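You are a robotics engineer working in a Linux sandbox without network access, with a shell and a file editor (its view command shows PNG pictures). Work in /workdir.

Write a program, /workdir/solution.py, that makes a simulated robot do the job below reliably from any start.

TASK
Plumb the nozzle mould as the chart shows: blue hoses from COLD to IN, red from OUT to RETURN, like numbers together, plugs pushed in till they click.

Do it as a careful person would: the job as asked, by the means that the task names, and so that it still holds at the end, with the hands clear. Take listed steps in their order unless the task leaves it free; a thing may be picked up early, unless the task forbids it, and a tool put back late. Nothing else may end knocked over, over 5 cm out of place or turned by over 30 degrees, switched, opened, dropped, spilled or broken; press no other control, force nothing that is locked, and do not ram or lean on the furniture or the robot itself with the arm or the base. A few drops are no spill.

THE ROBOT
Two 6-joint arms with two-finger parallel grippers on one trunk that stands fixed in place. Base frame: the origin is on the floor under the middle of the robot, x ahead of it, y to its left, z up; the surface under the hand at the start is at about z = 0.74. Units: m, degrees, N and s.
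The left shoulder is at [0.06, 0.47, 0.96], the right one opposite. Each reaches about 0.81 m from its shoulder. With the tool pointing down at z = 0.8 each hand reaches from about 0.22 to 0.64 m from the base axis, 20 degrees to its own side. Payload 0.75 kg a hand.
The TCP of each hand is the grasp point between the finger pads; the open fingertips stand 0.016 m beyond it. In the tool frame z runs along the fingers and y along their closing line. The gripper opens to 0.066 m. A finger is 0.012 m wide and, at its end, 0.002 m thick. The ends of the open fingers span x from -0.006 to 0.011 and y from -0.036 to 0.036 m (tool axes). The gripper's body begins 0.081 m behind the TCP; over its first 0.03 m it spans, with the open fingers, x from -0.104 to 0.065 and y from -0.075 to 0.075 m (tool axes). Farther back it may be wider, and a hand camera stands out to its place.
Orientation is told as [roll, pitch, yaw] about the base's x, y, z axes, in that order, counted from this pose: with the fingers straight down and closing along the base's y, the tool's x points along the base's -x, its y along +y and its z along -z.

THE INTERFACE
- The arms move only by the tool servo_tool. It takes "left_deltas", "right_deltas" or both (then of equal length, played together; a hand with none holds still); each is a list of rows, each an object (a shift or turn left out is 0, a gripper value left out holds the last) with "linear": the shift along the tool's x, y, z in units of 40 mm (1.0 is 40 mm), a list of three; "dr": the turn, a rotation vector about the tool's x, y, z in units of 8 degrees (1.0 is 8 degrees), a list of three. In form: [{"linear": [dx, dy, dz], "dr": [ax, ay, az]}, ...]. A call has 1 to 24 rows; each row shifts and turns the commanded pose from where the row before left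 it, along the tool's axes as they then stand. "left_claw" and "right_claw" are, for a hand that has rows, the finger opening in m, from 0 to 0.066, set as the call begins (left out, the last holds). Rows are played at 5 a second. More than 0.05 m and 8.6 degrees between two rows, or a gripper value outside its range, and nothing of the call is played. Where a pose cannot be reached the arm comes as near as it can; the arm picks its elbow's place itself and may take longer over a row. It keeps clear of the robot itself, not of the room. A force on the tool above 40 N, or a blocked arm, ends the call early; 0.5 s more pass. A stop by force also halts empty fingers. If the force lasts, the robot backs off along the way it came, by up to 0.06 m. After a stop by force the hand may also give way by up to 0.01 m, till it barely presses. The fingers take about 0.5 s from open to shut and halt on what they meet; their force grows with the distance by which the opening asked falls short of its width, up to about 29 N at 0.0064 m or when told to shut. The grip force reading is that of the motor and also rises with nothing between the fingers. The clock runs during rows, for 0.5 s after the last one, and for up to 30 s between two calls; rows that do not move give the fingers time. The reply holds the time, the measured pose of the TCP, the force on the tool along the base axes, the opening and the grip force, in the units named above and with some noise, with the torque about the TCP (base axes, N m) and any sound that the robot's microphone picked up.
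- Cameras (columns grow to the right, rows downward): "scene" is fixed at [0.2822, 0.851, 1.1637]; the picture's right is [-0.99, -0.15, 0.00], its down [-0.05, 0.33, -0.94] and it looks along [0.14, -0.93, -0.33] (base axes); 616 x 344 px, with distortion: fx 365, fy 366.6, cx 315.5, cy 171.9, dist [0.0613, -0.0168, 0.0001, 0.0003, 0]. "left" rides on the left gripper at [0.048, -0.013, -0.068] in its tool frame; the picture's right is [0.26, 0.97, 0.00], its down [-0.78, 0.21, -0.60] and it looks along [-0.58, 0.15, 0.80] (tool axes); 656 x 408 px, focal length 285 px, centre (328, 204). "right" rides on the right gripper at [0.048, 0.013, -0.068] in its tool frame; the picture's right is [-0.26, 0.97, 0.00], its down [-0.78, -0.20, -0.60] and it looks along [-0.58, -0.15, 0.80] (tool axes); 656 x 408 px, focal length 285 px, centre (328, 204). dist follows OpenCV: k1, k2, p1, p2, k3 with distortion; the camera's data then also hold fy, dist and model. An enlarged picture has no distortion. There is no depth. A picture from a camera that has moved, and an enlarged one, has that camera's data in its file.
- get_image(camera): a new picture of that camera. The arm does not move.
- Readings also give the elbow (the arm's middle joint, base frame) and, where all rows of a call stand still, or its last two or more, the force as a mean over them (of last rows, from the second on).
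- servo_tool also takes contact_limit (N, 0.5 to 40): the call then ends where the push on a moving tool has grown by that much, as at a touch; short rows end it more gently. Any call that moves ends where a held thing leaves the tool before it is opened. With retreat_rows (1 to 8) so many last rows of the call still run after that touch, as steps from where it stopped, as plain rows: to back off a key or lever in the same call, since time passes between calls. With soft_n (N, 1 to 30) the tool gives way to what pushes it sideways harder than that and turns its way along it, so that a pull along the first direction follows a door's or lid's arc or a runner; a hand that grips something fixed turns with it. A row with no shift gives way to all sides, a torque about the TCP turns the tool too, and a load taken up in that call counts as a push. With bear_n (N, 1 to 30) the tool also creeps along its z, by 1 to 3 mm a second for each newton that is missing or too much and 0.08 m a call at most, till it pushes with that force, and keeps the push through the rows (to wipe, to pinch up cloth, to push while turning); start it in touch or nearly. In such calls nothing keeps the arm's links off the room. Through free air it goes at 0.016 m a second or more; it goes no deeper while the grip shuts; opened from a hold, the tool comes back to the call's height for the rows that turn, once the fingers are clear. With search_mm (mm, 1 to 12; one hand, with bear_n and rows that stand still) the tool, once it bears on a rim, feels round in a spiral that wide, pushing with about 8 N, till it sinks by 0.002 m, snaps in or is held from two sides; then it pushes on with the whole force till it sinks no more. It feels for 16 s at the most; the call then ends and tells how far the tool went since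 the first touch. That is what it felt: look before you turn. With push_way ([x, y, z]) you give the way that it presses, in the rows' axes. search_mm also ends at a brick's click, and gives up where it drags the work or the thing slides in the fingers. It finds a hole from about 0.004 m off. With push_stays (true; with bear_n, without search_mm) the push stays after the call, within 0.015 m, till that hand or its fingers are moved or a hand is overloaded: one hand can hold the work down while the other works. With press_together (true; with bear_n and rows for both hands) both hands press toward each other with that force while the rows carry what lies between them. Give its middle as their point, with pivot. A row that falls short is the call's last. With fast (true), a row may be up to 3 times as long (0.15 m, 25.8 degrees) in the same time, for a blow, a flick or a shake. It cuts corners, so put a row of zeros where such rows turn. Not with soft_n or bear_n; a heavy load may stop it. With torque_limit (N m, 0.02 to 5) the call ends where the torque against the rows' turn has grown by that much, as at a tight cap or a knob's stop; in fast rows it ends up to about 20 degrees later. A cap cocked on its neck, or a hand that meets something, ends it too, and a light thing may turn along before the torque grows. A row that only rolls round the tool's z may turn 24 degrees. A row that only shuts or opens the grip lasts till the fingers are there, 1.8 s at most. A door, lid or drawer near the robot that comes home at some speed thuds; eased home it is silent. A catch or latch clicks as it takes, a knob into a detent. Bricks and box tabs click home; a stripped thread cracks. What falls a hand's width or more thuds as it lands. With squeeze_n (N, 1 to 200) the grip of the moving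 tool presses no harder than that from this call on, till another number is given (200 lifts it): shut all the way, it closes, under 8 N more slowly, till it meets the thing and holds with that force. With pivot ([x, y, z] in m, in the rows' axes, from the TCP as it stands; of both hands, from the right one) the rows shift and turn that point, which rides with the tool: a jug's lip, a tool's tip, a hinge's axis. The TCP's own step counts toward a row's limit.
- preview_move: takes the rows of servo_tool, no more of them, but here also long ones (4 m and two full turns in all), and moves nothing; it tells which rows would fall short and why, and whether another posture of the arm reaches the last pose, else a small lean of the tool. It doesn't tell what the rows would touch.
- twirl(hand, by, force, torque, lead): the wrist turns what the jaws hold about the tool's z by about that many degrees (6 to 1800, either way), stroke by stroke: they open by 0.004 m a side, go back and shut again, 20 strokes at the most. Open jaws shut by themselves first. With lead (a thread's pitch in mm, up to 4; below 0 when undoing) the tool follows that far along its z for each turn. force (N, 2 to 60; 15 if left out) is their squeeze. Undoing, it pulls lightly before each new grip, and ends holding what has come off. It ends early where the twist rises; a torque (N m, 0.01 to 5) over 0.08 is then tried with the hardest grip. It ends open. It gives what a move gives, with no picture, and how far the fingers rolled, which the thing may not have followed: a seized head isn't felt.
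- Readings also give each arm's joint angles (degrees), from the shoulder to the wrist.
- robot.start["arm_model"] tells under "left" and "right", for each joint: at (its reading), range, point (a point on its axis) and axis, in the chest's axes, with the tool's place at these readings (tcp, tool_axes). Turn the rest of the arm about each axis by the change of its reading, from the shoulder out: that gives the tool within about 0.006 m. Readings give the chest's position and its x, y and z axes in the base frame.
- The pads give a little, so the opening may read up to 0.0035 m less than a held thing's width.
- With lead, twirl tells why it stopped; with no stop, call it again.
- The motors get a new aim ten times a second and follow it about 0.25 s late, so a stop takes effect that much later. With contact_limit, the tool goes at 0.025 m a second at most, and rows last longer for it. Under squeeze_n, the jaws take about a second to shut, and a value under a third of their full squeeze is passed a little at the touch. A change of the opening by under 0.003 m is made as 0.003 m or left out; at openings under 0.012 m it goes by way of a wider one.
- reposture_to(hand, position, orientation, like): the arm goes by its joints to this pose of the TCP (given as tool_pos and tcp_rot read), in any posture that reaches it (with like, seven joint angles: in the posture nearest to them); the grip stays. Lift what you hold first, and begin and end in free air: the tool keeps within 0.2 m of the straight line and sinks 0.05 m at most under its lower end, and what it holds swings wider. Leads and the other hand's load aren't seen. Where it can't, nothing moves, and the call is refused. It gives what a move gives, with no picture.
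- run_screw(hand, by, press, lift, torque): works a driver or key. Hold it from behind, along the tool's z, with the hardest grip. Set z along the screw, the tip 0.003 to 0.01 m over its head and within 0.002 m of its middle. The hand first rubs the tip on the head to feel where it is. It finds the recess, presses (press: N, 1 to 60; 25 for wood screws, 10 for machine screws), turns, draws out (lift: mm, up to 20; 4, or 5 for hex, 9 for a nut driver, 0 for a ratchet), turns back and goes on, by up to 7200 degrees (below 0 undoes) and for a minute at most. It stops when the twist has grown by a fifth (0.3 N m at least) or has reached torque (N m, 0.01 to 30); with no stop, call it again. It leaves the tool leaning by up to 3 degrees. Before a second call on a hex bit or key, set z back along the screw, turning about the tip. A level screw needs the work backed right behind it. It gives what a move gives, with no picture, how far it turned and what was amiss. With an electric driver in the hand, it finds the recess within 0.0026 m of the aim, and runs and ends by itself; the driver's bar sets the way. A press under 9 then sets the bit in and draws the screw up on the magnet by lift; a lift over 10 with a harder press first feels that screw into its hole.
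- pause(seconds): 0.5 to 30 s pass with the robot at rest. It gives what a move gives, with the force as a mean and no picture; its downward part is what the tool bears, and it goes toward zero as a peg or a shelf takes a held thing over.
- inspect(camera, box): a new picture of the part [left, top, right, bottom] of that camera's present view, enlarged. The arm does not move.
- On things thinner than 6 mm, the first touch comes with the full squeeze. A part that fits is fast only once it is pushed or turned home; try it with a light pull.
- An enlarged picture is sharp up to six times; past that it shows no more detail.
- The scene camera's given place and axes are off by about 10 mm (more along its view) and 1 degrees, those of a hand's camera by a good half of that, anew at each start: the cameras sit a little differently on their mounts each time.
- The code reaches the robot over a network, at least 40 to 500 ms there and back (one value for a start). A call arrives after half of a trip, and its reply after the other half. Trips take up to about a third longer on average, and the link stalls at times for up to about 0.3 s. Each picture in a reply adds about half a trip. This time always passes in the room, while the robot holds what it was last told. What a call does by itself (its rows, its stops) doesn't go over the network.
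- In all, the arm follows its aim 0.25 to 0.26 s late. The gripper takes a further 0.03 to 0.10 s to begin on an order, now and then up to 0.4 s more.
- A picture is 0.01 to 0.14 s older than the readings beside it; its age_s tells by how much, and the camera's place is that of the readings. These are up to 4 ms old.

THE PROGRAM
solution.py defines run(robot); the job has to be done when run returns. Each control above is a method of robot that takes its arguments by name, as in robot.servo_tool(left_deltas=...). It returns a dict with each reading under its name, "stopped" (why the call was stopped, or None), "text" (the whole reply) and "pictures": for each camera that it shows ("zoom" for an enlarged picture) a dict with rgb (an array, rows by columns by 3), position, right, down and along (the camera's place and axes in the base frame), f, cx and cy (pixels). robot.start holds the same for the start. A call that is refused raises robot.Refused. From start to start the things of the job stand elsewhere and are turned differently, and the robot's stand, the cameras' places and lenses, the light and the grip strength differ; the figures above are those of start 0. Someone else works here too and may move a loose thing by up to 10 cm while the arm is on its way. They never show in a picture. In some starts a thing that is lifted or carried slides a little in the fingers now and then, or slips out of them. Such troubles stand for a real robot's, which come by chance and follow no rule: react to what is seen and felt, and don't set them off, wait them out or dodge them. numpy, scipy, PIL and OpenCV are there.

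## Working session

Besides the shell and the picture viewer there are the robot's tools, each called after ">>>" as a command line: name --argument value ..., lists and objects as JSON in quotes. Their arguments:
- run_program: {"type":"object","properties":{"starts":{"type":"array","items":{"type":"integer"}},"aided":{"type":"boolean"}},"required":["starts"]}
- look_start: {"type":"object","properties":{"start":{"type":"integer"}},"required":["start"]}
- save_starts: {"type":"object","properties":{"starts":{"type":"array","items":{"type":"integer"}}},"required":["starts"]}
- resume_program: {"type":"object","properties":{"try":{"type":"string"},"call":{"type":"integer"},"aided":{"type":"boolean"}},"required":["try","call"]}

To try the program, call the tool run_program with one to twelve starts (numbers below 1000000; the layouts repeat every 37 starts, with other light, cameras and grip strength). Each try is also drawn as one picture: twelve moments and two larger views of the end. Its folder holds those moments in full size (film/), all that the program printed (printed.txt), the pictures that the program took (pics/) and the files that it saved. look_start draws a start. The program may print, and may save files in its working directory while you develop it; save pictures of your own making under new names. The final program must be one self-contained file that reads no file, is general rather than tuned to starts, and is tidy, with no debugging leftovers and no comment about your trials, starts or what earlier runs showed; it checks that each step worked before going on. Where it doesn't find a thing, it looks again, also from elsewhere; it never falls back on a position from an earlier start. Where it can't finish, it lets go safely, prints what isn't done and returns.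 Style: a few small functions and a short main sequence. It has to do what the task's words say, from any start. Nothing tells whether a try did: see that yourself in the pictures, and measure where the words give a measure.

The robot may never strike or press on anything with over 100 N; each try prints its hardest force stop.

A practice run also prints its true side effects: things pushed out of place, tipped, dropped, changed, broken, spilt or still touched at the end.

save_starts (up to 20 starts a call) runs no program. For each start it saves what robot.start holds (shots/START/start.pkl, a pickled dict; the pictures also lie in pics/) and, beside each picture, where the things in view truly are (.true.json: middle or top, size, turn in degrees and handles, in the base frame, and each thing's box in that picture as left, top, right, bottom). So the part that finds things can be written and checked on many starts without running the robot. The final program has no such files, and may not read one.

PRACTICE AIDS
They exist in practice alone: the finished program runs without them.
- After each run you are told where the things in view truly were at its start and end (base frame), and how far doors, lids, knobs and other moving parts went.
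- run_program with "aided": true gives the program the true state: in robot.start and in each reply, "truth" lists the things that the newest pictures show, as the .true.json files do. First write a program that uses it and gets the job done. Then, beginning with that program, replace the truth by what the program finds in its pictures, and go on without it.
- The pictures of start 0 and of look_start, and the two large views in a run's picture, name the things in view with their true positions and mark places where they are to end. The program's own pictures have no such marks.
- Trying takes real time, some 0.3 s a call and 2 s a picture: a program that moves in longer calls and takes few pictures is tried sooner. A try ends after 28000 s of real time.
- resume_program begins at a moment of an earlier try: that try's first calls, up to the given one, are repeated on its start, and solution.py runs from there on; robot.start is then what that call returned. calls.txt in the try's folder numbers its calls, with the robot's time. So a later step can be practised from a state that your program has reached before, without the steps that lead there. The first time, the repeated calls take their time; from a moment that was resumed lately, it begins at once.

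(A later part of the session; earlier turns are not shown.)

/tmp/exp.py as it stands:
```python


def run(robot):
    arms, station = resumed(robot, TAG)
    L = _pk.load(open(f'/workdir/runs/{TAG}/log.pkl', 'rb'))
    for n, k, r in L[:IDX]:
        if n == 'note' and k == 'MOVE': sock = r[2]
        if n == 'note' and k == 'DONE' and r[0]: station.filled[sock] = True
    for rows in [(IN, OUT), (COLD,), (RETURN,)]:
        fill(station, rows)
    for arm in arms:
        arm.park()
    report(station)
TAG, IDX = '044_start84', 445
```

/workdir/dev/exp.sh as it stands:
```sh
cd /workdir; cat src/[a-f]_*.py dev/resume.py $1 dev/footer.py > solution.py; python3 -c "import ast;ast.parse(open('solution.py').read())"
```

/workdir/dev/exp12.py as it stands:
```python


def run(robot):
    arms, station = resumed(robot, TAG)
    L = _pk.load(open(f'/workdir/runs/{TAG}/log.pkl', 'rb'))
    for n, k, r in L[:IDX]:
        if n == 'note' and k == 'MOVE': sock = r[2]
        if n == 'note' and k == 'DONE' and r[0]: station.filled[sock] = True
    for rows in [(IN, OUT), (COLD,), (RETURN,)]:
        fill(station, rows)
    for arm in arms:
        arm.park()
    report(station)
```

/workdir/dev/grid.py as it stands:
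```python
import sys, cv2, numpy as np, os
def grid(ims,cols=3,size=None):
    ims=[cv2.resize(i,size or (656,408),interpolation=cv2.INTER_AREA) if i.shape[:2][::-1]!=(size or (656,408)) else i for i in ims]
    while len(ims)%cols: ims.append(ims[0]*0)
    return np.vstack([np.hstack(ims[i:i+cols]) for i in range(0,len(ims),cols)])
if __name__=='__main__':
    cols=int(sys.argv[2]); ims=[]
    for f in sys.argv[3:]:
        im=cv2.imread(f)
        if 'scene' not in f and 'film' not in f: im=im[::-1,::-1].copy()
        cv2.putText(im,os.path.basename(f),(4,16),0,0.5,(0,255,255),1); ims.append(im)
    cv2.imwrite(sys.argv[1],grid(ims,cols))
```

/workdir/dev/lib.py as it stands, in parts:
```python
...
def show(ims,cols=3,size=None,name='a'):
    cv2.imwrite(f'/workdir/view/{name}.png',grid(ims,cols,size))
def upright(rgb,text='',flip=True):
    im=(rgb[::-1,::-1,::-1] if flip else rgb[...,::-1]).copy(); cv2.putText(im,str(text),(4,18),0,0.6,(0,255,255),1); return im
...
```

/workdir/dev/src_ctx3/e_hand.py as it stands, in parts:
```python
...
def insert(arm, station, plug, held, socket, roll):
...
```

>>> run_program --starts '[1000,1001,1002,1003,1004,1005,1006,1007]' --aided false

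```text
start 1000: the program ran to its end; ended at 1136 s after 570 calls; force stops 0; side effects: none; picture: runs/050_start1000/film.png
truly, at the start (base frame, m): blue hose middle [0.276, 0.149, 0.745]; blue hose plug middle [0.297, 0.336, 0.748], turned -35.0 degrees; blue hose plug middle [0.383, -0.004, 0.748], turned -117.0 degrees; blue hose middle [0.37, 0.165, 0.745]; blue hose plug middle [0.436, 0.34, 0.748], turned -49.0 degrees; blue hose plug middle [0.436, -0.011, 0.748], turned -131.0 degrees; blue hose middle [0.426, 0.12, 0.745]; blue hose plug middle [0.482, 0.299, 0.748], turned -46.0 degrees; blue hose plug middle [0.501, -0.052, 0.748], turned -128.0 degrees; red hose middle [0.265, -0.264, 0.745]; red hose plug middle [0.343, -0.094, 0.748], turned -53.0 degrees; red hose plug middle [0.317, -0.444, 0.748], turned -135.0 degrees; red hose middle [0.449, -0.38, 0.751]; red hose plug middle [0.504, -0.201, 0.748], turned -46.0 degrees; red hose plug middle [0.523, -0.551, 0.748], turned -128.0 degrees; red hose middle [0.395, -0.308, 0.745]
truly, at the end (base frame, m): blue hose middle [0.453, 0.086, 0.782]; blue hose plug middle [0.544, 0.21, 0.79], turned -91.0 degrees; blue hose plug middle [0.545, -0.038, 0.79], turned -90.0 degrees; blue hose middle [0.453, 0.131, 0.779]; blue hose plug middle [0.545, 0.255, 0.79], turned -90.0 degrees; blue hose plug middle [0.545, 0.008, 0.79], turned -91.0 degrees; blue hose middle [0.454, 0.177, 0.775]; blue hose plug middle [0.545, 0.3, 0.79], turned -91.0 degrees; blue hose plug middle [0.545, 0.053, 0.79], turned -91.0 degrees; red hose middle [0.452, -0.207, 0.783]; red hose plug middle [0.545, -0.083, 0.79], turned -89.0 degrees; red hose plug middle [0.545, -0.33, 0.79],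 turned -90.0 degrees; red hose middle [0.453, -0.298, 0.784]; red hose plug middle [0.545, -0.173, 0.79], turned -90.0 degrees; red hose plug middle [0.545, -0.42, 0.79], turned -90.0 degrees; red hose middle [0.454, -0.251, 0.777]

start 1001: the program ran to its end; ended at 1142 s after 568 calls; force stops 0; side effects: none; picture: runs/050_start1001/film.png
truly, at the start (base frame, m): blue hose middle [0.286, 0.193, 0.745]; blue hose plug middle [0.383, 0.354, 0.748], turned -60.0 degrees; blue hose plug middle [0.318, 0.009, 0.748], turned -142.0 degrees; blue hose middle [0.467, 0.258, 0.75]; blue hose plug middle [0.586, 0.402, 0.748], turned -68.0 degrees; blue hose plug middle [0.47, 0.071, 0.748], turned -150.0 degrees; blue hose middle [0.41, 0.12, 0.745]; blue hose plug middle [0.452, 0.302, 0.748], turned -41.0 degrees; blue hose plug middle [0.499, -0.046, 0.748], turned -123.0 degrees; red hose middle [0.38, -0.354, 0.748]; red hose plug middle [0.491, -0.212, 0.748], turned -70.0 degrees; red hose plug middle [0.42, -0.527, 0.748], turned -133.0 degrees; red hose middle [0.393, -0.293, 0.752]; red hose plug middle [0.366, -0.105, 0.748], turned -19.0 degrees; red hose plug middle [0.528, -0.428, 0.748], turned -110.0 degrees; red hose middle [0.391, -0.317, 0.745]
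truly, at the end (base frame, m): blue hose middle [0.452, 0.086, 0.784]; blue hose plug middle [0.544, 0.21, 0.79], turned -90.0 degrees; blue hose plug middle [0.545, -0.038, 0.79], turned -89.0 degrees; blue hose middle [0.453, 0.176, 0.777]; blue hose plug middle [0.545, 0.3, 0.79], turned -90.0 degrees; blue hose plug middle [0.545, 0.053, 0.79], turned -92.0 degrees; blue hose middle [0.453, 0.132, 0.78]; blue hose plug middle [0.545, 0.255, 0.79], turned -91.0 degrees; blue hose plug middle [0.545, 0.008, 0.79], turned -92.0 degrees; red hose middle [0.454, -0.288, 0.78]; red hose plug middle [0.545, -0.173, 0.79], turned -90.0 degrees; red hose plug middle [0.545, -0.42, 0.79], turned -91.0 degrees; red hose middle [0.457, -0.255, 0.777]; red hose plug middle [0.545, -0.128, 0.79], turned -90.0 degrees; red hose plug middle [0.545, -0.375, 0.79], turned -90.0 degrees; red hose middle [0.454, -0.213, 0.775]

start 1002: the program ran to its end; ended at 2188 s after 1197 calls; force stops 13, the hardest at 49 N; side effects: none; picture: runs/050_start1002/film.png
truly, at the start (base frame, m): blue hose middle [0.4, 0.245, 0.748]; blue hose plug middle [0.432, 0.425, 0.748], turned -41.0 degrees; blue hose plug middle [0.508, 0.097, 0.748], turned -113.0 degrees; blue hose middle [0.33, 0.157, 0.747]; blue hose plug middle [0.402, 0.327, 0.748], turned -53.0 degrees; blue hose plug middle [0.396, -0.017, 0.748], turned -131.0 degrees; blue hose middle [0.439, 0.207, 0.745]; blue hose plug middle [0.514, 0.377, 0.748], turned -55.0 degrees; blue hose plug middle [0.491, 0.024, 0.748], turned -140.0 degrees; red hose middle [0.323, -0.195, 0.747]; red hose plug middle [0.325, -0.008, 0.748], turned -29.0 degrees; red hose middle [0.439, -0.358, 0.745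]; red hose plug middle [0.523, -0.19, 0.748], turned -55.0 degrees; red hose middle [0.418, -0.216, 0.751]; red hose plug middle [0.453, -0.035, 0.748], turned -40.0 degrees; red hose plug middle [0.51, -0.38, 0.748], turned -120.0 degrees
truly, at the end (base frame, m): blue hose middle [0.453, 0.176, 0.779]; blue hose plug middle [0.545, 0.3, 0.79], turned -90.0 degrees; blue hose plug middle [0.545, 0.053, 0.79], turned -91.0 degrees; blue hose middle [0.453, 0.086, 0.783]; blue hose plug middle [0.545, 0.21, 0.79], turned -90.0 degrees; blue hose plug middle [0.545, -0.038, 0.79], turned -90.0 degrees; blue hose middle [0.454, 0.132, 0.775]; blue hose plug middle [0.545, 0.255, 0.79], turned -90.0 degrees; blue hose plug middle [0.544, 0.008, 0.79], turned -92.0 degrees; red hose middle [0.452, -0.206, 0.78]; red hose plug middle [0.545, -0.083, 0.79], turned -89.0 degrees; red hose plug middle [0.545, -0.33, 0.79], turned -91.0 degrees; red hose middle [0.453, -0.297, 0.777]; red hose plug middle [0.545, -0.173, 0.79], turned -89.0 degrees; red hose plug middle [0.543, -0.42, 0.79], turned -89.0 degrees; red hose middle [0.452, -0.249, 0.788]

start 1003: the program ran to its end; ended at 1063 s after 600 calls; force stops 0; side effects: none; picture: runs/050_start1003/film.png
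truly, at the start (base frame, m): blue hose middle [0.37, 0.139, 0.752]; blue hose plug middle [0.403, 0.322, 0.748], turned -39.0 degrees; blue hose plug middle [0.464, -0.023, 0.748], turned -121.0 degrees; blue hose middle [0.281, 0.041, 0.745]; blue hose plug middle [0.349, 0.216, 0.748], turned -50.0 degrees; blue hose plug middle [0.346, -0.135, 0.748], turned -131.0 degrees; blue hose middle [0.373, 0.051, 0.745]; blue hose plug middle [0.446, 0.224, 0.748], turned -52.0 degrees; blue hose plug middle [0.431, -0.127, 0.748], turned -134.0 degrees; red hose middle [0.303, -0.387, 0.75]; red hose plug middle [0.448, -0.272, 0.748], turned -81.0 degrees; red hose plug middle [0.281, -0.57, 0.748], turned -157.0 degrees; red hose middle [0.298, -0.395, 0.745]; red hose plug middle [0.346, -0.214, 0.748], turned -43.0 degrees; red hose plug middle [0.384, -0.559, 0.748], turned -122.0 degrees; red hose middle [0.357, -0.393, 0.745]
truly, at the end (base frame, m): blue hose middle [0.403, 0.077, 0.788]; blue hose plug middle [0.495, 0.2, 0.79], turned -91.0 degrees; blue hose plug middle [0.495, -0.048, 0.79], turned -90.0 degrees; blue hose middle [0.403, -0.014, 0.781]; blue hose plug middle [0.495, 0.11, 0.79], turned -91.0 degrees; blue hose plug middle [0.495, -0.137, 0.79], turned -90.0 degrees; blue hose middle [0.404, 0.031, 0.777]; blue hose plug middle [0.495, 0.155, 0.79], turned -90.0 degrees; blue hose plug middle [0.495, -0.092, 0.79], turned -90.0 degrees; red hose middle [0.403, -0.396, 0.781]; red hose plug middle [0.495, -0.273, 0.79], turned -90.0 degrees; red hose plug middle [0.495, -0.52, 0.79], turned -90.0 degrees; red hose middle [0.402, -0.307, 0.784]; red hose plug middle [0.495, -0.183, 0.79], turned -89.0 degrees; red hose plug middle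 [0.495, -0.43, 0.79], turned -90.0 degrees; red hose middle [0.403, -0.351, 0.777]

start 1004: the program ran to its end; ended at 1127 s after 635 calls; force stops 0; side effects: none; picture: runs/050_start1004/film.png
truly, at the start (base frame, m): blue hose middle [0.383, 0.255, 0.745]; blue hose plug middle [0.43, 0.436, 0.748], turned -43.0 degrees; blue hose plug middle [0.467, 0.087, 0.748], turned -125.0 degrees; blue hose middle [0.289, 0.151, 0.745]; blue hose plug middle [0.314, 0.344, 0.748], turned -29.0 degrees; blue hose plug middle [0.372, -0.022, 0.748], turned -127.0 degrees; blue hose middle [0.363, 0.241, 0.748]; blue hose plug middle [0.479, 0.382, 0.748], turned -69.0 degrees; blue hose plug middle [0.396, 0.068, 0.748], turned -133.0 degrees; red hose middle [0.349, -0.332, 0.752]; red hose plug middle [0.446, -0.17, 0.748], turned -60.0 degrees; red hose plug middle [0.38, -0.515, 0.748], turned -142.0 degrees; red hose middle [0.291, -0.276, 0.745]; red hose plug middle [0.362, -0.103, 0.748], turned -51.0 degrees; red hose plug middle [0.351, -0.454, 0.748], turned -133.0 degrees; red hose middle [0.358, -0.268, 0.745]
truly, at the end (base frame, m): blue hose middle [0.404, 0.176, 0.776]; blue hose plug middle [0.495, 0.053, 0.79], turned -90.0 degrees; blue hose middle [0.402, 0.086, 0.782]; blue hose plug middle [0.494, 0.21, 0.79], turned -90.0 degrees; blue hose plug middle [0.495, -0.037, 0.79], turned -90.0 degrees; blue hose middle [0.403, 0.132, 0.779]; blue hose plug middle [0.495, 0.255, 0.79], turned -90.0 degrees; blue hose plug middle [0.495, 0.008, 0.79], turned -91.0 degrees; red hose middle [0.404, -0.298, 0.784]; red hose plug middle [0.495, -0.173, 0.79], turned -90.0 degrees; red hose plug middle [0.495, -0.42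, 0.79], turned -90.0 degrees; red hose middle [0.403, -0.206, 0.784]; red hose plug middle [0.495, -0.083, 0.79], turned -90.0 degrees; red hose plug middle [0.495, -0.33, 0.79], turned -90.0 degrees; red hose middle [0.404, -0.251, 0.777]; red hose plug middle [0.495, -0.128, 0.79], turned -90.0 degrees

start 1005: the program ran to its end; ended at 1171 s after 590 calls; force stops 0; side effects: none; picture: runs/050_start1005/film.png
truly, at the start (base frame, m): blue hose middle [0.276, 0.143, 0.745]; blue hose plug middle [0.329, 0.323, 0.748], turned -45.0 degrees; blue hose plug middle [0.355, -0.027, 0.748], turned -127.0 degrees; blue hose middle [0.413, 0.236, 0.747]; blue hose plug middle [0.494, 0.402, 0.748], turned -56.0 degrees; blue hose plug middle [0.473, 0.061, 0.748], turned -131.0 degrees; blue hose middle [0.45, 0.121, 0.745]; blue hose plug middle [0.515, 0.297, 0.748], turned -50.0 degrees; blue hose plug middle [0.516, -0.055, 0.748], turned -131.0 degrees; red hose middle [0.273, -0.29, 0.745]; red hose plug middle [0.317, -0.108, 0.748], turned -42.0 degrees; red hose plug middle [0.36, -0.456, 0.748], turned -124.0 degrees; red hose middle [0.48, -0.381, 0.745]; red hose plug middle [0.476, -0.194, 0.748], turned -27.0 degrees; red hose plug middle [0.606, -0.52, 0.748], turned -109.0 degrees; red hose middle [0.372, -0.259, 0.745]
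truly, at the end (base frame, m): blue hose middle [0.453, 0.086, 0.783]; blue hose plug middle [0.545, 0.21, 0.79], turned -91.0 degrees; blue hose plug middle [0.545, -0.038, 0.79], turned -89.0 degrees; blue hose middle [0.453, 0.176, 0.778]; blue hose plug middle [0.545, 0.3, 0.79], turned -90.0 degrees; blue hose plug middle [0.545, 0.053, 0.79], turned -92.0 degrees; blue hose middle [0.454, 0.132, 0.775]; blue hose plug middle [0.544, 0.255, 0.79], turned -90.0 degrees; blue hose plug middle [0.545, 0.008, 0.79], turned -92.0 degrees; red hose middle [0.453, -0.206, 0.783]; red hose plug middle [0.545, -0.083, 0.79], turned -90.0 degrees; red hose plug middle [0.545, -0.33, 0.79], turned -90.0 degrees; red hose middle [0.454, -0.296, 0.777]; red hose plug middle [0.545, -0.173, 0.79], turned -90.0 degrees; red hose plug middle [0.545, -0.42, 0.79], turned -89.0 degrees; red hose middle [0.453, -0.251, 0.78]

start 1006: the program ran to its end; ended at 1212 s after 634 calls; force stops 0; side effects: none; picture: runs/050_start1006/film.png
truly, at the start (base frame, m): blue hose middle [0.369, 0.215, 0.752]; blue hose plug middle [0.429, 0.392, 0.748], turned -47.0 degrees; blue hose plug middle [0.44, 0.042, 0.748], turned -129.0 degrees; blue hose middle [0.29, 0.08, 0.745]; blue hose plug middle [0.345, 0.259, 0.748], turned -46.0 degrees; blue hose plug middle [0.366, -0.092, 0.748], turned -128.0 degrees; blue hose middle [0.382, 0.128, 0.745]; blue hose plug middle [0.422, 0.311, 0.748], turned -41.0 degrees; blue hose plug middle [0.472, -0.036, 0.748], turned -123.0 degrees; red hose middle [0.235, -0.348, 0.745]; red hose plug middle [0.289, -0.169, 0.748], turned -45.0 degrees; red hose plug middle [0.312, -0.519, 0.748], turned -127.0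 degrees; red hose middle [0.3, -0.341, 0.745]; red hose plug middle [0.36, -0.163, 0.748], turned -47.0 degrees; red hose plug middle [0.371, -0.514, 0.748], turned -129.0 degrees; red hose middle [0.395, -0.266, 0.745]
truly, at the end (base frame, m): blue hose middle [0.402, 0.127, 0.787]; blue hose plug middle [0.495, 0.25, 0.79], turned -90.0 degrees; blue hose plug middle [0.495, 0.003, 0.79], turned -91.0 degrees; blue hose middle [0.403, 0.036, 0.78]; blue hose plug middle [0.495, 0.16, 0.79], turned -90.0 degrees; blue hose plug middle [0.495, -0.088, 0.79], turned -90.0 degrees; blue hose middle [0.404, 0.08, 0.776]; blue hose plug middle [0.495, 0.205, 0.79], turned -90.0 degrees; blue hose plug middle [0.495, -0.043, 0.79], turned -90.0 degrees; red hose middle [0.402, -0.257, 0.783]; red hose plug middle [0.495, -0.133, 0.79], turned -90.0 degrees; red hose plug middle [0.494, -0.38, 0.79], turned -90.0 degrees; red hose middle [0.403, -0.302, 0.779]; red hose plug middle [0.495, -0.178, 0.79], turned -89.0 degrees; red hose plug middle [0.495, -0.425, 0.79], turned -90.0 degrees; red hose middle [0.404, -0.346, 0.776]

start 1007: the program ran to its end; ended at 975 s after 554 calls; force stops 0; side effects: none; picture: runs/050_start1007/film.png
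truly, at the start (base frame, m): blue hose middle [0.386, 0.239, 0.748]; blue hose plug middle [0.398, 0.423, 0.748], turned -35.0 degrees; blue hose plug middle [0.506, 0.095, 0.748], turned -112.0 degrees; blue hose middle [0.38, 0.167, 0.749]; blue hose plug middle [0.452, 0.343, 0.748], turned -48.0 degrees; blue hose plug middle [0.435, -0.011, 0.748], turned -132.0 degrees; blue hose middle [0.428, 0.177, 0.745]; blue hose plug middle [0.489, 0.355, 0.748], turned -47.0 degrees; blue hose plug middle [0.5, 0.005, 0.748], turned -127.0 degrees; red hose middle [0.385, -0.305, 0.748]; red hose plug middle [0.525, -0.195, 0.748], turned -87.0 degrees; red hose plug middle [0.385, -0.484, 0.748], turned -147.0 degrees; red hose middle [0.37, -0.285, 0.748]; red hose plug middle [0.435, -0.11, 0.748], turned -50.0 degrees; red hose plug middle [0.436, -0.462, 0.748], turned -132.0 degrees; red hose middle [0.436, -0.281, 0.745]
truly, at the end (base frame, m): blue hose middle [0.453, 0.176, 0.777]; blue hose plug middle [0.544, 0.3, 0.79], turned -90.0 degrees; blue hose plug middle [0.545, 0.053, 0.79], turned -92.0 degrees; blue hose middle [0.453, 0.086, 0.781]; blue hose plug middle [0.545, -0.037, 0.79], turned -91.0 degrees; blue hose middle [0.454, 0.132, 0.773]; blue hose plug middle [0.544, 0.008, 0.79], turned -92.0 degrees; red hose middle [0.453, -0.296, 0.779]; red hose plug middle [0.545, -0.173, 0.79], turned -90.0 degrees; red hose plug middle [0.545, -0.42, 0.79], turned -90.0 degrees; red hose middle [0.452, -0.207, 0.783]; red hose plug middle [0.545, -0.083, 0.79], turned -90.0 degrees; red hose plug middle [0.544, -0.33, 0.79], turned -90.0 degrees; red hose middle [0.454, -0.251, 0.774]; red hose plug middle [0.545, -0.128, 0.79], turned -89.0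 degrees; red hose plug middle [0.544, -0.375, 0.79], turned -90.0 degrees
```

```bash
cd /workdir; for d in runs/050_*; do echo "$d: $(cat $d/printed.txt | head -5)"; done; ls runs/050_start1002; wc runs/050_start1002/calls.txt; head -5 runs/050_start1002/calls.txt | cut -c1-400; grep -n -i "stop\|snap\|pop" runs/050_start1002/calls.txt | cut -c1-250 | head -60
```

```text
runs/050_start1000: 
runs/050_start1001: 
runs/050_start1002: 
runs/050_start1003: 
runs/050_start1004: 
runs/050_start1005: 
runs/050_start1006: 
runs/050_start1007: 
calls.txt
film
film.png
pics
printed.txt
solution.py
 1197  4788 27596 runs/050_start1002/calls.txt
1 0.9 s reposture_to
2 1.7 s reposture_to
3 4.2 s servo_tool
4 7.1 s servo_tool
5 9.6 s servo_tool
```

View /workdir/runs/050_start1002/film.png

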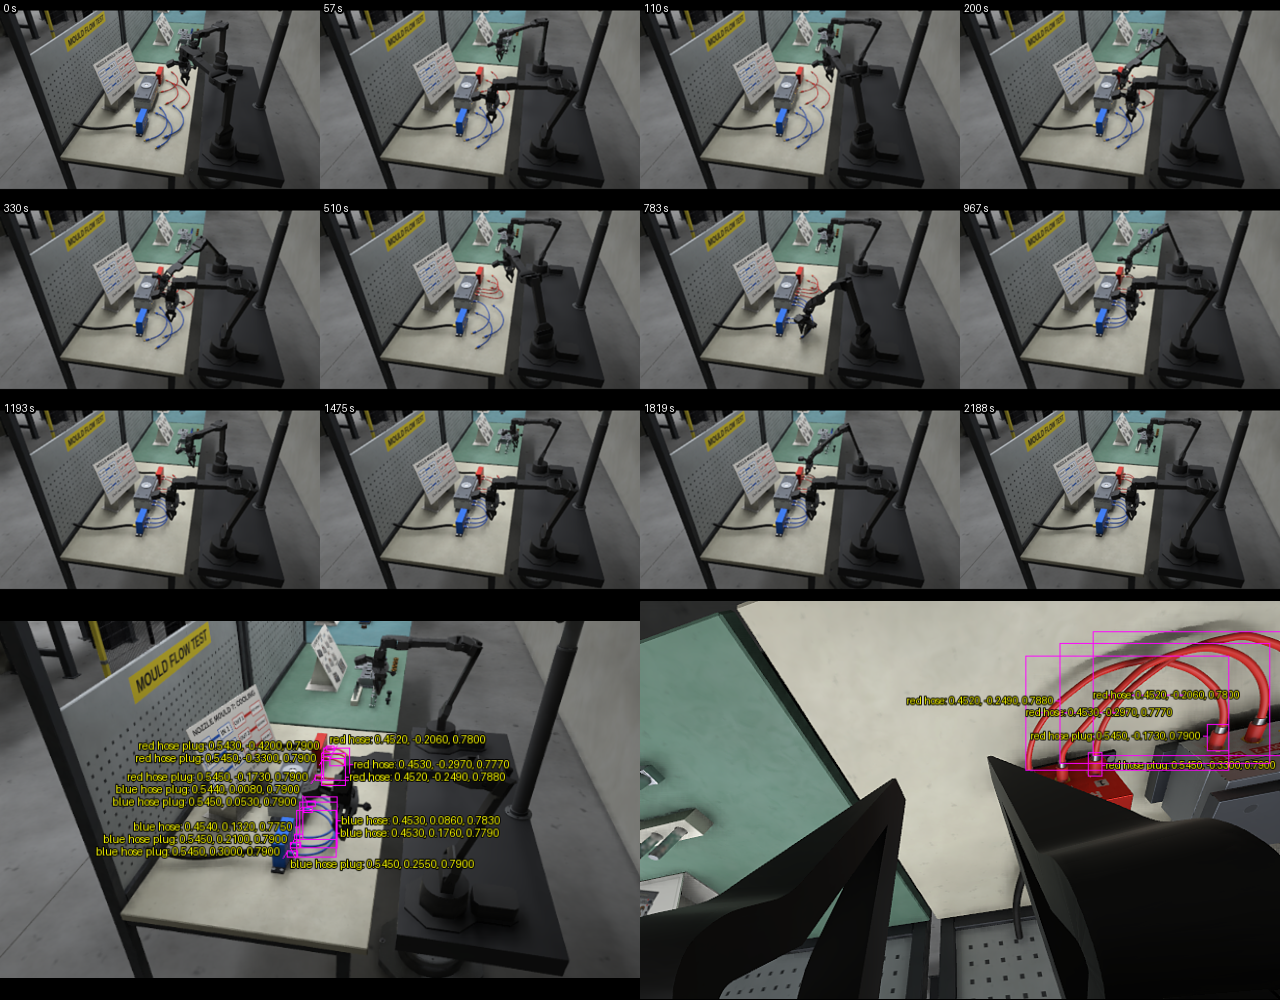

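```bash
cd /workdir; ls runs/050_start1002/pics | grep png | wc -l; ls runs/050_start1002/pics | grep png | tail -70 | tr '\n' ' '; echo; awk '{print $1,$2,$4}' runs/050_start1002/calls.txt | sed -n '560,1197p' | awk '{c=substr($3,1,1); if(c!="s") printf "%s(%s,%d) ", c,$1,$2; else printf "."}' ; cat dev/seq.py | head -40; cat dev/from.sh
```

```text
241
618_zoom.png 620_zoom.png 625_zoom.png 632_zoom.png 640_zoom.png 647_zoom.png 657_zoom.png 664_zoom.png 666_zoom.png 668_zoom.png 670_zoom.png 672_zoom.png 676_zoom.png 683_zoom.png 693_zoom.png 701_zoom.png 719_zoom.png 721_zoom.png 724_zoom.png 726_zoom.png 728_zoom.png 744_zoom.png 746_zoom.png 748_zoom.png 750_zoom.png 752_zoom.png 757_zoom.png 764_zoom.png 772_zoom.png 780_zoom.png 791_zoom.png 803_zoom.png 805_zoom.png 807_zoom.png 809_zoom.png 811_zoom.png 815_zoom.png 824_zoom.png 832_zoom.png 839_zoom.png 846_zoom.png 858_zoom.png 860_zoom.png 862_zoom.png 864_zoom.png 866_zoom.png 883_zoom.png 885_zoom.png 887_zoom.png 889_zoom.png 891_zoom.png 895_zoom.png 902_zoom.png 909_zoom.png 918_zoom.png 925_zoom.png 938_zoom.png 940_zoom.png 942_zoom.png 944_zoom.png 946_zoom.png 950_zoom.png 957_zoom.png 965_zoom.png 973_zoom.png 981_zoom.png 993_zoom.png 995_zoom.png 997_zoom.png 999_zoom.png 
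i(560,1003) .i(562,1005) .i(564,1007) .i(566,1009) .i(568,1010) p(569,1013) ..i(572,1020) ......i(579,1035) .......i(587,1051) ......i(594,1064) ........i(603,1083) ...r(607,1093) ..i(610,1098) .i(612,1100) .i(614,1102) .i(616,1104) .i(618,1105) p(619,1108) ..i(622,1115) ......i(629,1129) ........i(638,1149) .......i(646,1165) ..............r(661,1185) ..i(664,1190) .i(666,1193) .i(668,1194) .i(670,1196) .i(672,1198) p(673,1212) p(674,1212) ..........r(685,1234) ..i(688,1239) .i(690,1241) .i(692,1243) .i(694,1245) .i(696,1247) p(697,1249) ..i(700,1256) ......i(707,1271) .......i(715,1288) .......i(723,1304) .........i(733,1326) ........r(742,1345) ..i(745,1350) .i(747,1352) .i(749,1354) .i(751,1356) .i(753,1357) p(754,1359) ..i(757,1366) ........i(766,1388) ......i(773,1401) ......i(780,1414) ......i(787,1427) ........r(796,1446) ..i(799,1451) .i(801,1453) .i(803,1455) .i(805,1456) .i(807,1458) p(808,1475) p(809,1475) ..........r(820,1498) ..i(823,1503) .i(825,1505) .i(827,1507) .i(829,1508) .i(831,1510) p(832,1512) ..i(835,1519) ......i(842,1534) ......i(849,1547) .......i(857,1563) ......i(864,1576) .........r(874,1597) ..i(877,1602) .i(879,1604) .i(881,1606) .i(883,1608) .i(885,1610) p(886,1612) ..i(889,1619) ......i(896,1634) ......i(903,1647) .......i(911,1663) .......i(919,1679) ........r(928,1698) ..i(931,1703) .i(933,1705) .i(935,1707) .i(937,1709) .i(939,1710) p(940,1726) p(941,1727) ..........r(952,1749) ..i(955,1754) .i(957,1756) .i(959,1758) .i(961,1760) .i(963,1761) p(964,1764) ..i(967,1770) ......i(974,1785) .........i(984,1808) .........i(994,1831) ........i(1003,1850) ........r(1012,1868) ..i(1015,1873) .i(1017,1875) .i(1019,1877) .i(1021,1879) .i(1023,1881) p(1024,1883) ..i(1027,1889) ......i(1034,1904) ........i(1043,1924) .........i(1053,1947) ......i(1060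,1959) ........r(1069,1978) ..i(1072,1983) .i(1074,1985) .i(1076,1987) .i(1078,1988) .i(1080,1990) p(1081,2007) p(1082,2007) ..........r(1093,2028) ..i(1096,2033) .i(1098,2035) .i(1100,2037) .i(1102,2039) .i(1104,2040) p(1105,2042) ..i(1108,2049) ......i(1115,2064) ........i(1124,2084) .......i(1132,2100) ........i(1141,2119) ......................i(1164,2147) ..i(1167,2151) ..................i(1186,2172) ..i(1189,2175) ......r(1196,2185) ."montage of logged pictures: run start idx..."
from lib import *
L=load(*sys.argv[1:3]); P={i:p for i,c,p in pics(L)}; ims=[]
for w in map(int,sys.argv[4:]):
    i=min(P,key=lambda j:abs(j-w)); ims.append(upright(P[i]['rgb'],i))
show(ims,int(sys.argv[3]),(480,298))
# from.sh run start idx : resume the job from a logged moment
cd /workdir/dev; (cat exp12.py; echo "TAG, IDX = '0$1_start$2', $3") > /tmp/exp.py; sh exp.sh /tmp/exp.py
python3 -c "
from lib import *
L=load($1,$2); i=max(j for j in range($3) if L[j][0]=='note' and L[j][1] in('DONE','  pinch','cal')); i=min([j for j in range(i,len(L)) if L[j][0]=='reposture_to'][:1]+[$3]); print('call',callno($1,$2,i))"
```

```bash
cd /workdir; python3 - <<'E'
import glob,cv2,numpy as np,os
fs=sorted(glob.glob('runs/050_start1002/pics/*.png'),key=lambda f:int(os.path.basename(f).split('_')[0]))
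ids=[int(os.path.basename(f).split('_')[0]) for f in fs]
print(ids[-130:])
E
cat dev/lib.py | head -60
```

```text
[510, 513, 515, 517, 521, 528, 536, 554, 556, 558, 560, 562, 566, 574, 581, 588, 600, 612, 614, 616, 618, 620, 625, 632, 640, 647, 657, 664, 666, 668, 670, 672, 676, 683, 693, 701, 719, 721, 724, 726, 728, 744, 746, 748, 750, 752, 757, 764, 772, 780, 791, 803, 805, 807, 809, 811, 815, 824, 832, 839, 846, 858, 860, 862, 864, 866, 883, 885, 887, 889, 891, 895, 902, 909, 918, 925, 938, 940, 942, 944, 946, 950, 957, 965, 973, 981, 993, 995, 997, 999, 1001, 1018, 1020, 1022, 1024, 1026, 1030, 1037, 1047, 1058, 1067, 1079, 1081, 1083, 1085, 1087, 1091, 1098, 1108, 1118, 1125, 1137, 1139, 1141, 1143, 1145, 1162, 1164, 1166, 1168, 1170, 1174, 1181, 1190, 1198, 1207, 1231, 1234, 1253, 1256]
import pickle,glob,sys,types,cv2,numpy as np,time
sys.path.insert(0,'/workdir/dev')
from grid import grid
np.set_printoptions(precision=4,suppress=True,linewidth=200)
def unpack(r):
    if isinstance(r,dict) and r.get('pictures'):
        r=dict(r); r['pictures']={k:{**p,'rgb':cv2.imdecode(p['rgb'],1)} for k,p in r['pictures'].items()}
    return r
def rundir(run,start=None):
    return sorted(glob.glob(f'/workdir/runs/{int(run):03d}_start'+('*' if start is None else str(start))))[0]
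def load(run,start=None): return pickle.load(open(rundir(run,start)+'/log.pkl','rb'))
def pics(L):
    for i,(n,k,r) in enumerate(L):
        if n in('get_image','inspect'): yield i,k['camera'],list(unpack(r)['pictures'].values())[0]
def show(ims,cols=3,size=None,name='a'):
    cv2.imwrite(f'/workdir/view/{name}.png',grid(ims,cols,size))
def upright(rgb,text='',flip=True):
    im=(rgb[::-1,::-1,::-1] if flip else rgb[...,::-1]).copy(); cv2.putText(im,str(text),(4,18),0,0.6,(0,255,255),1); return im
def source(parts='abcdef'):
    return ''.join(open(f).read() for f in sorted(glob.glob('/workdir/src/*.py')) if f.split('/')[-1][0] in parts)
class Fake:
    "serves one logged picture at a time"
    def __init__(s,L): s.L=L; s.start=unpack(L[0][2]); s.i=0
    def get_image(s,**k): return unpack(s.L[s.i][2])
    inspect=get_image
def view_at(View,arms,i):
    rb=arms[0].robot; L=rb.L; a=arms[L[i][1]['camera']=='right']
    a.reply=next(r for n,k,r in L[i::-1] if isinstance(r,dict) and 'left_tool_pos' in r); rb.i=i
    v=View(a); v.i=i; v.rgb=list(rb.get_image()['pictures'].values())[0]['rgb']; return v
def setup(run,start,parts='abcde'):
    "namespace with arms and station as calibrated in that run"
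    ns={'note':lambda *a:None}; exec(source(parts),ns)
    L=load(run,start); rb=Fake(L); arms=[ns['Arm'](rb,h) for h in('left','right')]
    st=ns['Station'](arms)
    cal=[r for n,k,r in L if n=='note' and k=='cal']
    if cal:
        st.rows=cal[-1][0]
        for a,e in zip(arms,cal[-1][1]): a.errors=e
    return ns,L,arms,st
def draw(v,outlines,scale=2,flip=True):
    im=cv2.resize(v.rgb[...,::-1],None,fx=scale,fy=scale,interpolation=cv2.INTER_CUBIC)
    for pts,col in outlines:
        for p in v.pixel(pts): cv2.circle(im,tuple(np.int32((p+0.5)*scale-0.5+0.5).clip(-5000,5000).tolist()),1,col,-1)
    return im[::-1,::-1].copy() if flip else im
def callno(run,start,idx,base=0):
    return base+sum(1 for n,k,r in load(run,start)[1:idx+1] if n!='note')
def scans(L):
    "for each scan: index of its note and of its pictures"
    out=[]; idx=[]
    for i,(n,k,r) in enumerate(L):
        if n in('get_image','inspect'): idx.append(i)
        elif n=='note' and k=='scan':
            again=out and L[out[-1][0]][2][0]==r[0] and run_is_new(L,out[-1][0],i)
            out.append((i,(out[-1][1] if again else [])+idx)); idx=[]
        elif n=='note' and k in('cal','MOVE','DONE'): idx=[]
    return out
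def true_hoses(L,idx,col):
    "hose centre -> set of its plugs' centres, from the truth beside the pictures idx"
    H={}
    for j in idx:
```

```bash
cd /workdir; python3 - <<'E'
import sys; sys.path.insert(0,'dev')
from lib import *
def m(ids,name):
    ims=[upright(cv2.imread(f'runs/050_start1002/pics/{i:03d}_zoom.png')[...,::-1],i) for i in ids]
    show(ims,4,(480,298),name)
m([614,618,625,632,640,647,657,666,670,676,683,693,701,721,724,726],'a')
m([1164,1166,1168,1174,1181,1190,1198,1207,1231,1234,1253,1256],'b')
E
```

```text
(no output)
```

View /workdir/view/a.png

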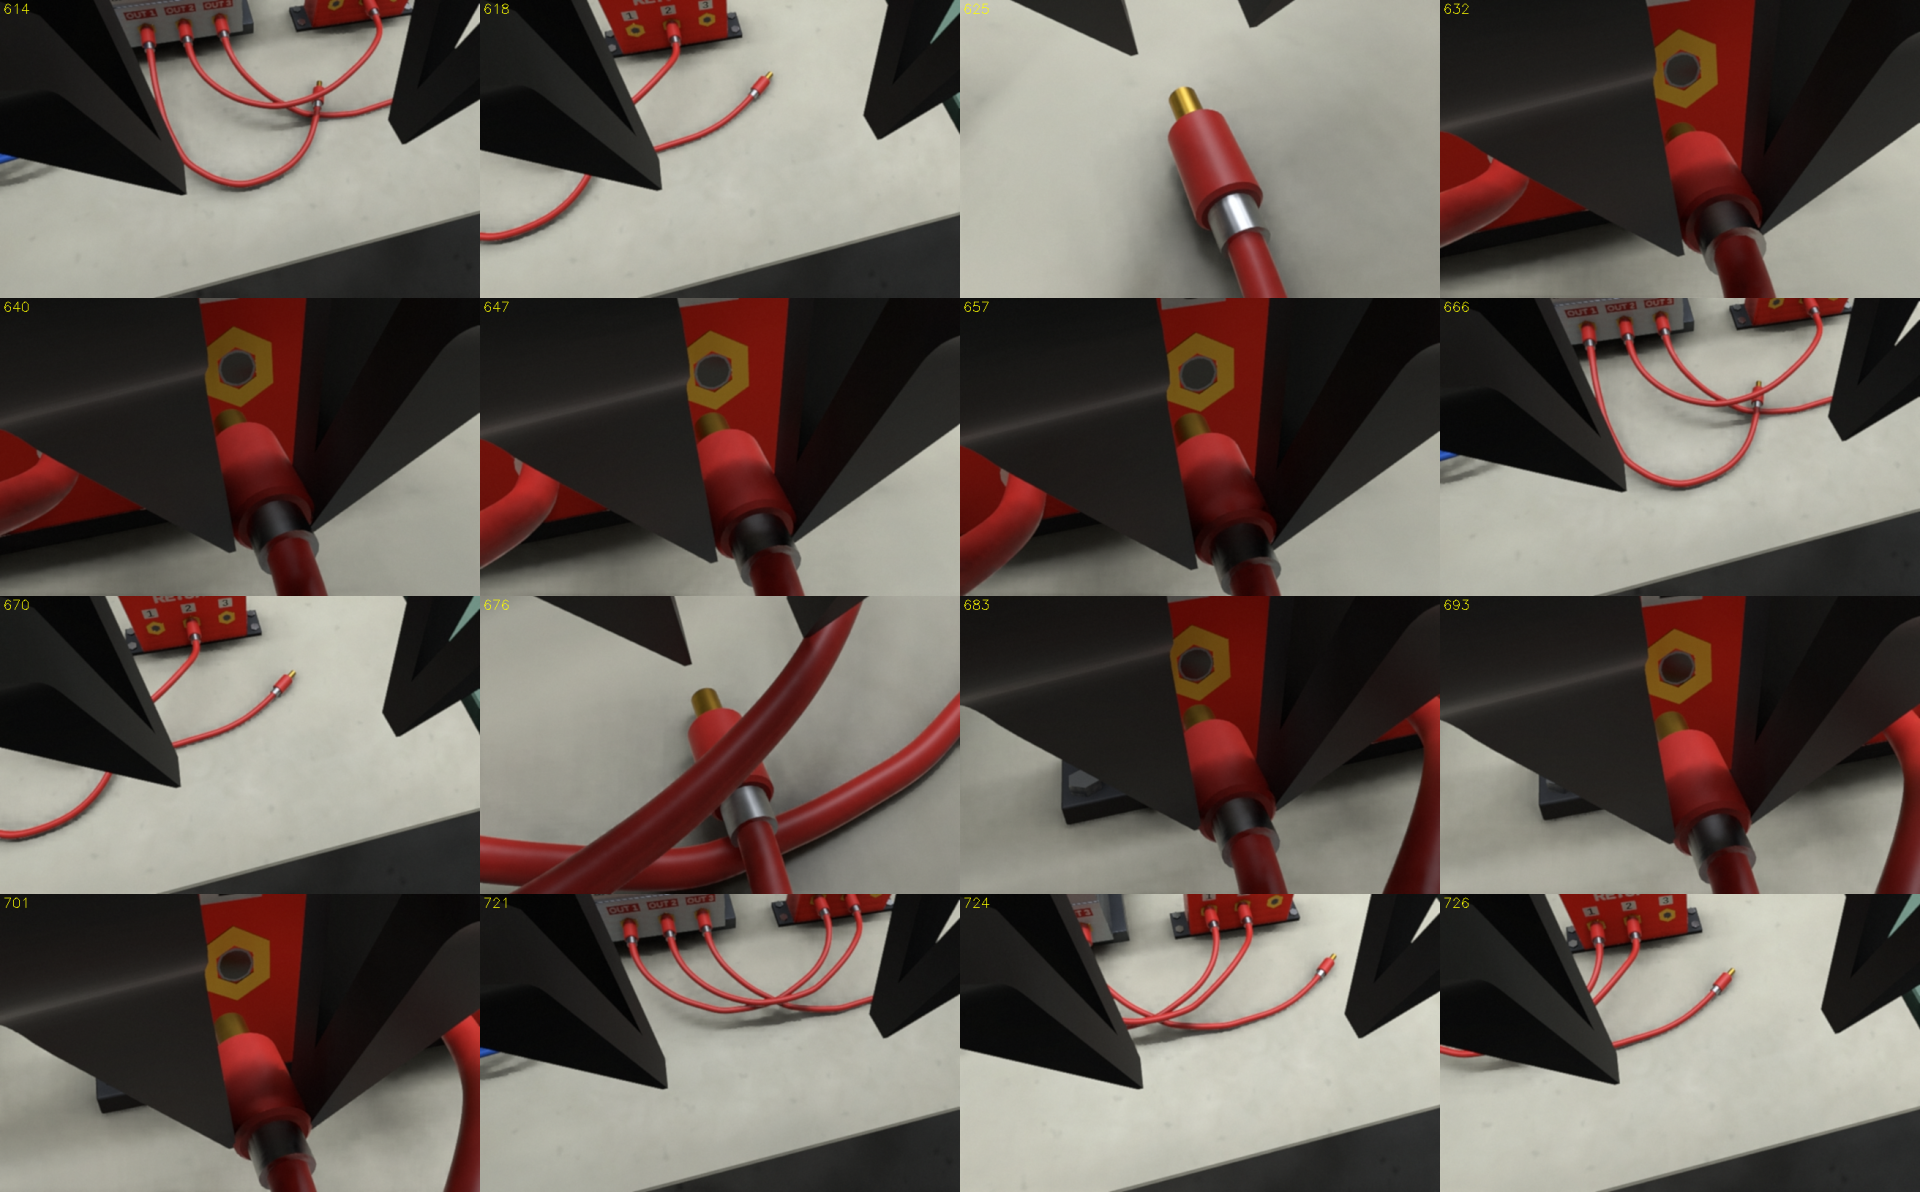

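View /workdir/view/b.png

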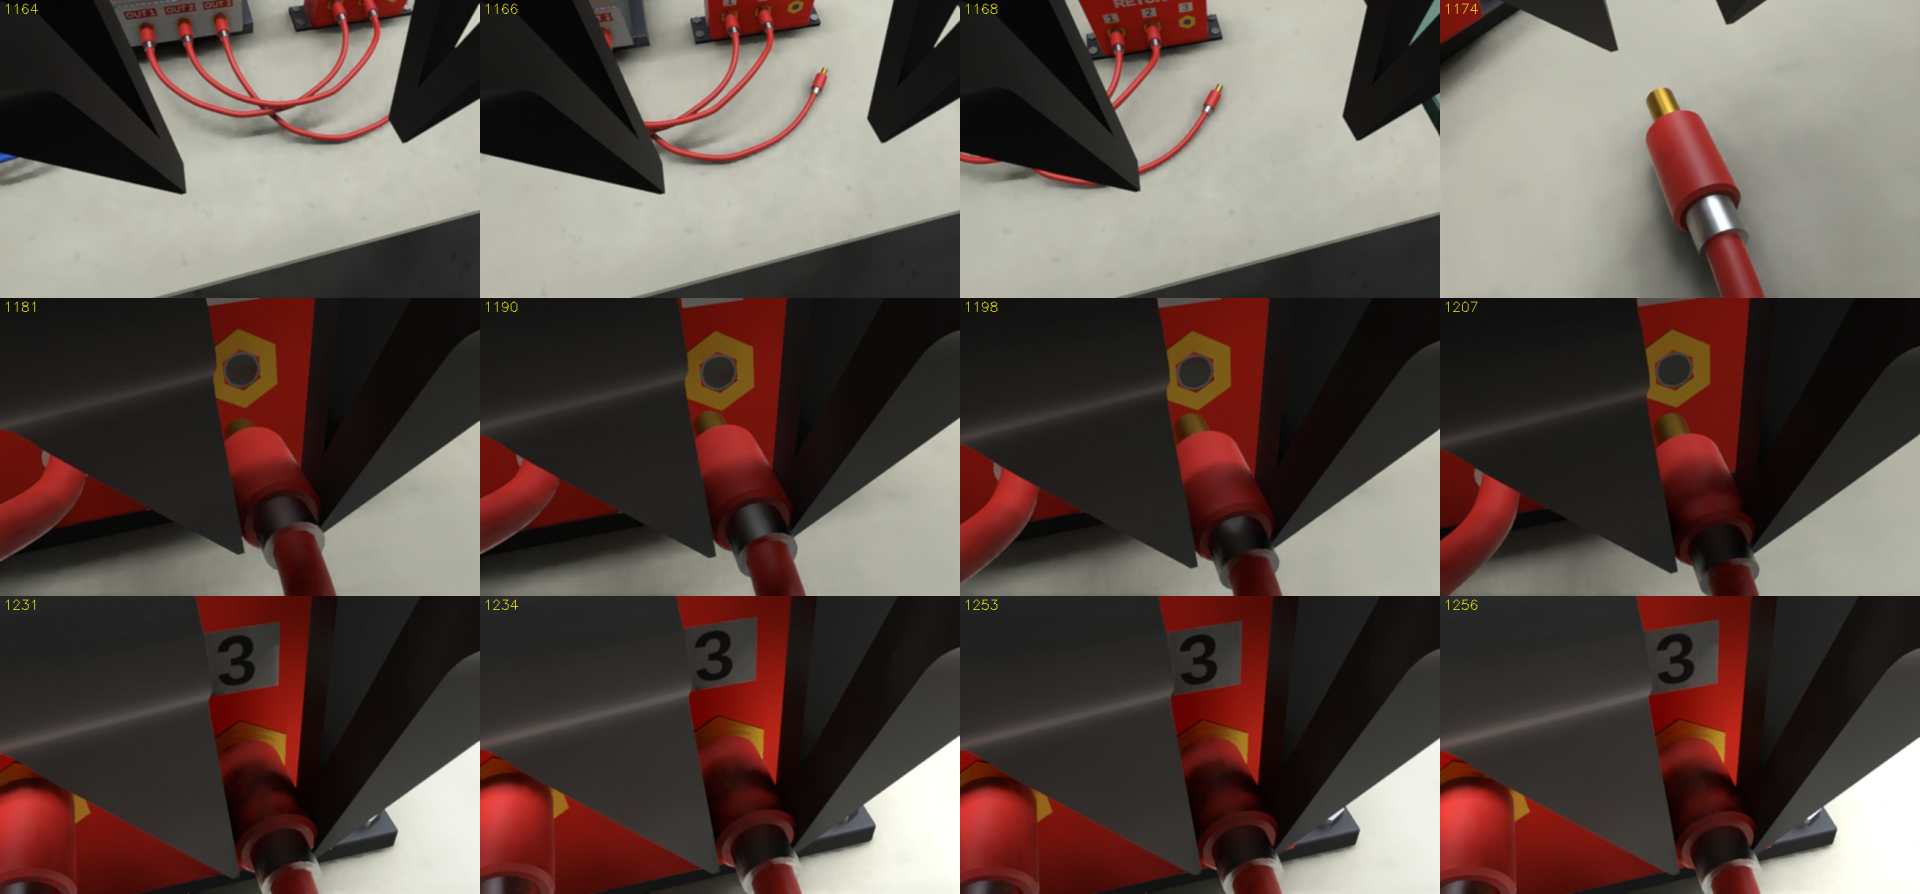

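```bash
cd /workdir; cat dev/build.sh; cat dev/sumr.py; cat dev/stops.py; grep -n "note(" src/*.py; ls dev; sh dev/build.sh
```

```text
cd /workdir; cat src/[a-f]_*.py dev/footer.py > solution.py; python3 -m pyflakes solution.py 2>/dev/null; python3 -c "import ast;ast.parse(open('solution.py').read())"
import sys,glob,re
run=int(sys.argv[1]); starts=sys.argv[2:] or sorted((d.split('start')[-1] for d in glob.glob(f'/workdir/runs/{run:03d}_start*')),key=int)
for s in starts:
    try: T=open(f'/workdir/runs/{run:03d}_start{s}/notes.txt').read().splitlines()
    except Exception: continue
    out=[]; cur=None
    for l in T:
        w=l.split()
        if len(w)<2 or not w[0].isdigit(): continue
        if w[1]=='scan':
            c=[int(x) for x in re.findall(r'\((\d+), \[',l)]
            m=c[1]-c[0] if len(c)>1 else 0
            if (m<20 or int(w[3])%2) and not (out and out[-1].startswith('<') and out[-1].split()[1]==w[2][0]+w[3]): out.append(f'<{w[0]} {w[2][0]}{w[3]} m{m}>')
        elif w[1]=='MOVE': cur=dict(i=w[0],s=''.join(re.findall(r'\((\d), (\d)\)',l)[0]),e=0,f='',x='',st=0)
        elif w[1]=='TUG': out.append(f'{{{w[0]} TUG {w[2]}}}'); cur=dict(x='',st=0)
        elif w[1]=='pinch': out.append('p%.1f'%float(w[2]))
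        elif w[1]=='enter': cur['e']+=1
        elif w[1]=='seat': cur['x']+='R'
        elif w[1]=='hover':
            cur['st']=1
            if float(w[2])<0.7: cur['x']+='h'+w[2]
        elif w[1]=='down': cur['st']=2
        elif w[1]=='grip':
            cur['st']=3
            if not 12.5<float(w[2])<17.5: cur['x']+='g%.0f'%float(w[2])
        elif w[1]=='look' and float(w[2])<0.55: cur['x']+='l'
        elif w[1]=='push' and 'snap' in l: cur['f']=w[2]
        elif w[1]=='DONE':
            ok=w[2]=='home' and cur['e']<=2 and not cur['x'] and int(cur['f'] or 0)<25
            out.append(cur['s']+"'"*(cur['e']-1) if ok else f"[{cur['i']} {cur['s']} e{cur['e']} f{cur['f']} {cur['x']} {w[2]}{'' if w[2]=='home' else cur['st']}]")
        elif w[1].isupper() and w[1] not in('MOVE','DONE'): out.append(f'{{{w[0]} {" ".join(w[1:])[:60]}}}')
    print(s,':',' '.join(out))
"force stops and idle rounds of a run"
from lib import *
for d in sorted(glob.glob(f'/workdir/runs/{int(sys.argv[1]):03d}_start*'),key=lambda d:int(d.split('start')[-1])):
    L=pickle.load(open(d+'/log.pkl','rb')); last=None; scans_=0; idle=0
    for i,(n,k,r) in enumerate(L):
        if n=='note':
            last=(k,r)
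            if k=='scan': scans_+=1
            if k in('MOVE','TUG'): idle=max(idle,scans_); scans_=0
        elif isinstance(r,dict) and r.get('stopped'):
            h='left' if 'left_deltas' in k else 'right'
            print(d[-12:],i,last[0],str(last[1])[:70],r['stopped'][:30],r[h+'_tool_pos'],r[h+'_ft_force'],{a:b for a,b in k.items() if 'claw' in a})
    if idle>6: print(d[-12:],'idle scans',idle)
src/d_hoses.py:227:        note('scan', self.colour, len(plugs), [(round(cost), pairs) for cost, pairs in ranked[:2]])
src/d_hoses.py:228:        note('plugs', [(p.middle, p.axis, p.socket) for p in plugs])
src/e_hand.py:80:        note('  glide', miss * 1e3, np.degrees(lag))
src/e_hand.py:86:    note('  down', (arm.pose()[0] - p) * 1e3)
src/e_hand.py:101:    note('hover', round(share, 2), (plug.middle - before) * 1e3, plug.middle * 1e3)
src/e_hand.py:107:    note('  grip', arm.width() * 1e3, arm.reply[arm.hand + '_gripper_force'], R.T @ (plug.middle - p) * 1e3)
src/e_hand.py:117:    note('  pinch', arm.width() * 1e3)
src/e_hand.py:186:            note('look', round(share, 2), (R.T @ (plug.middle - p) - self.held[0]) * 1e3, np.degrees(R.T @ plug.axis - self.held[1]))
src/e_hand.py:201:        note('socket', round(share, 2), (seen - self.place) * 1e3)
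src/e_hand.py:204:        note('strain', round(arm.ease(*self.presenting(TIP - FRONT))), round(strain(arm, self.station, *self.presenting(TIP - FRONT))))
src/e_hand.py:219:        note('  push', force, round(side), self.tip() * 1e3, np.degrees(arm.pose()[1] @ self.held[1] - self.axis)[1:], arm.reply[arm.hand + '_ft_force'], arm.reply.get('heard') or '', (arm.reply['stopped'] or '')[30:55])
src/e_hand.py:225:            note('  glide', self.tip() * 1e3, np.degrees(self.lag))
src/e_hand.py:229:        note('  enter', self.tip() * 1e3)
src/e_hand.py:253:            note('seat', self.tip() * 1e3)
src/f_job.py:135:        note('POP', hose.far.socket)
src/f_job.py:144:            note('MOVE', round(_), plug.middle, socket, arm.hand, pitch, take_roll, put_roll)
src/f_job.py:149:                note('DONE', state)
src/f_job.py:162:            note('TUG', round(_), arm.hand, start[0] * 1e3, (goal[0] - start[0]) * 1e3, np.degrees(rotvec(goal[1] @ start[1].T)))
src/f_job.py:211:            note('cal', station.rows, [arm.errors for arm in arms])
B.pkl
H.pkl
U.pkl
X.pkl
ba1.py
ba2.py
ba3.py
base.py
build.sh
cal14.pkl
col.py
ends.py
exp.sh
exp1.py
exp10.py
exp11.py
exp12.py
exp2.py
exp3.py
exp4.py
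exp5.py
exp6.py
exp7.py
exp8.py
exp9.py
final.sh
footer.py
from.sh
grid.py
kin.py
layouts.py
lib.py
light27.pkl
mont.py
q.py
resume.py
scans27.pkl
sel.pkl
seq.py
showlog.py
solution_final_a.py
src_ctx3
src_ctx4
src_ctx5
src_ctx6
src_ctx7a
src_ctx8a
st0.py
stops.py
sumr.py
sv1.py
sv2.py
sv3.py
t10.py
t11.py
t12.py
t13.py
t14.py
t15.py
t16.py
t17.py
t18.py
t19.py
t2.py
t20.py
t21.py
t22.py
t23.py
t24.py
t25.py
t26.py
t27.py
t28.py
t3.py
t4.py
t5.py
t6.py
t7.py
t8.py
t9.py
t_arm.py
vis.py
```

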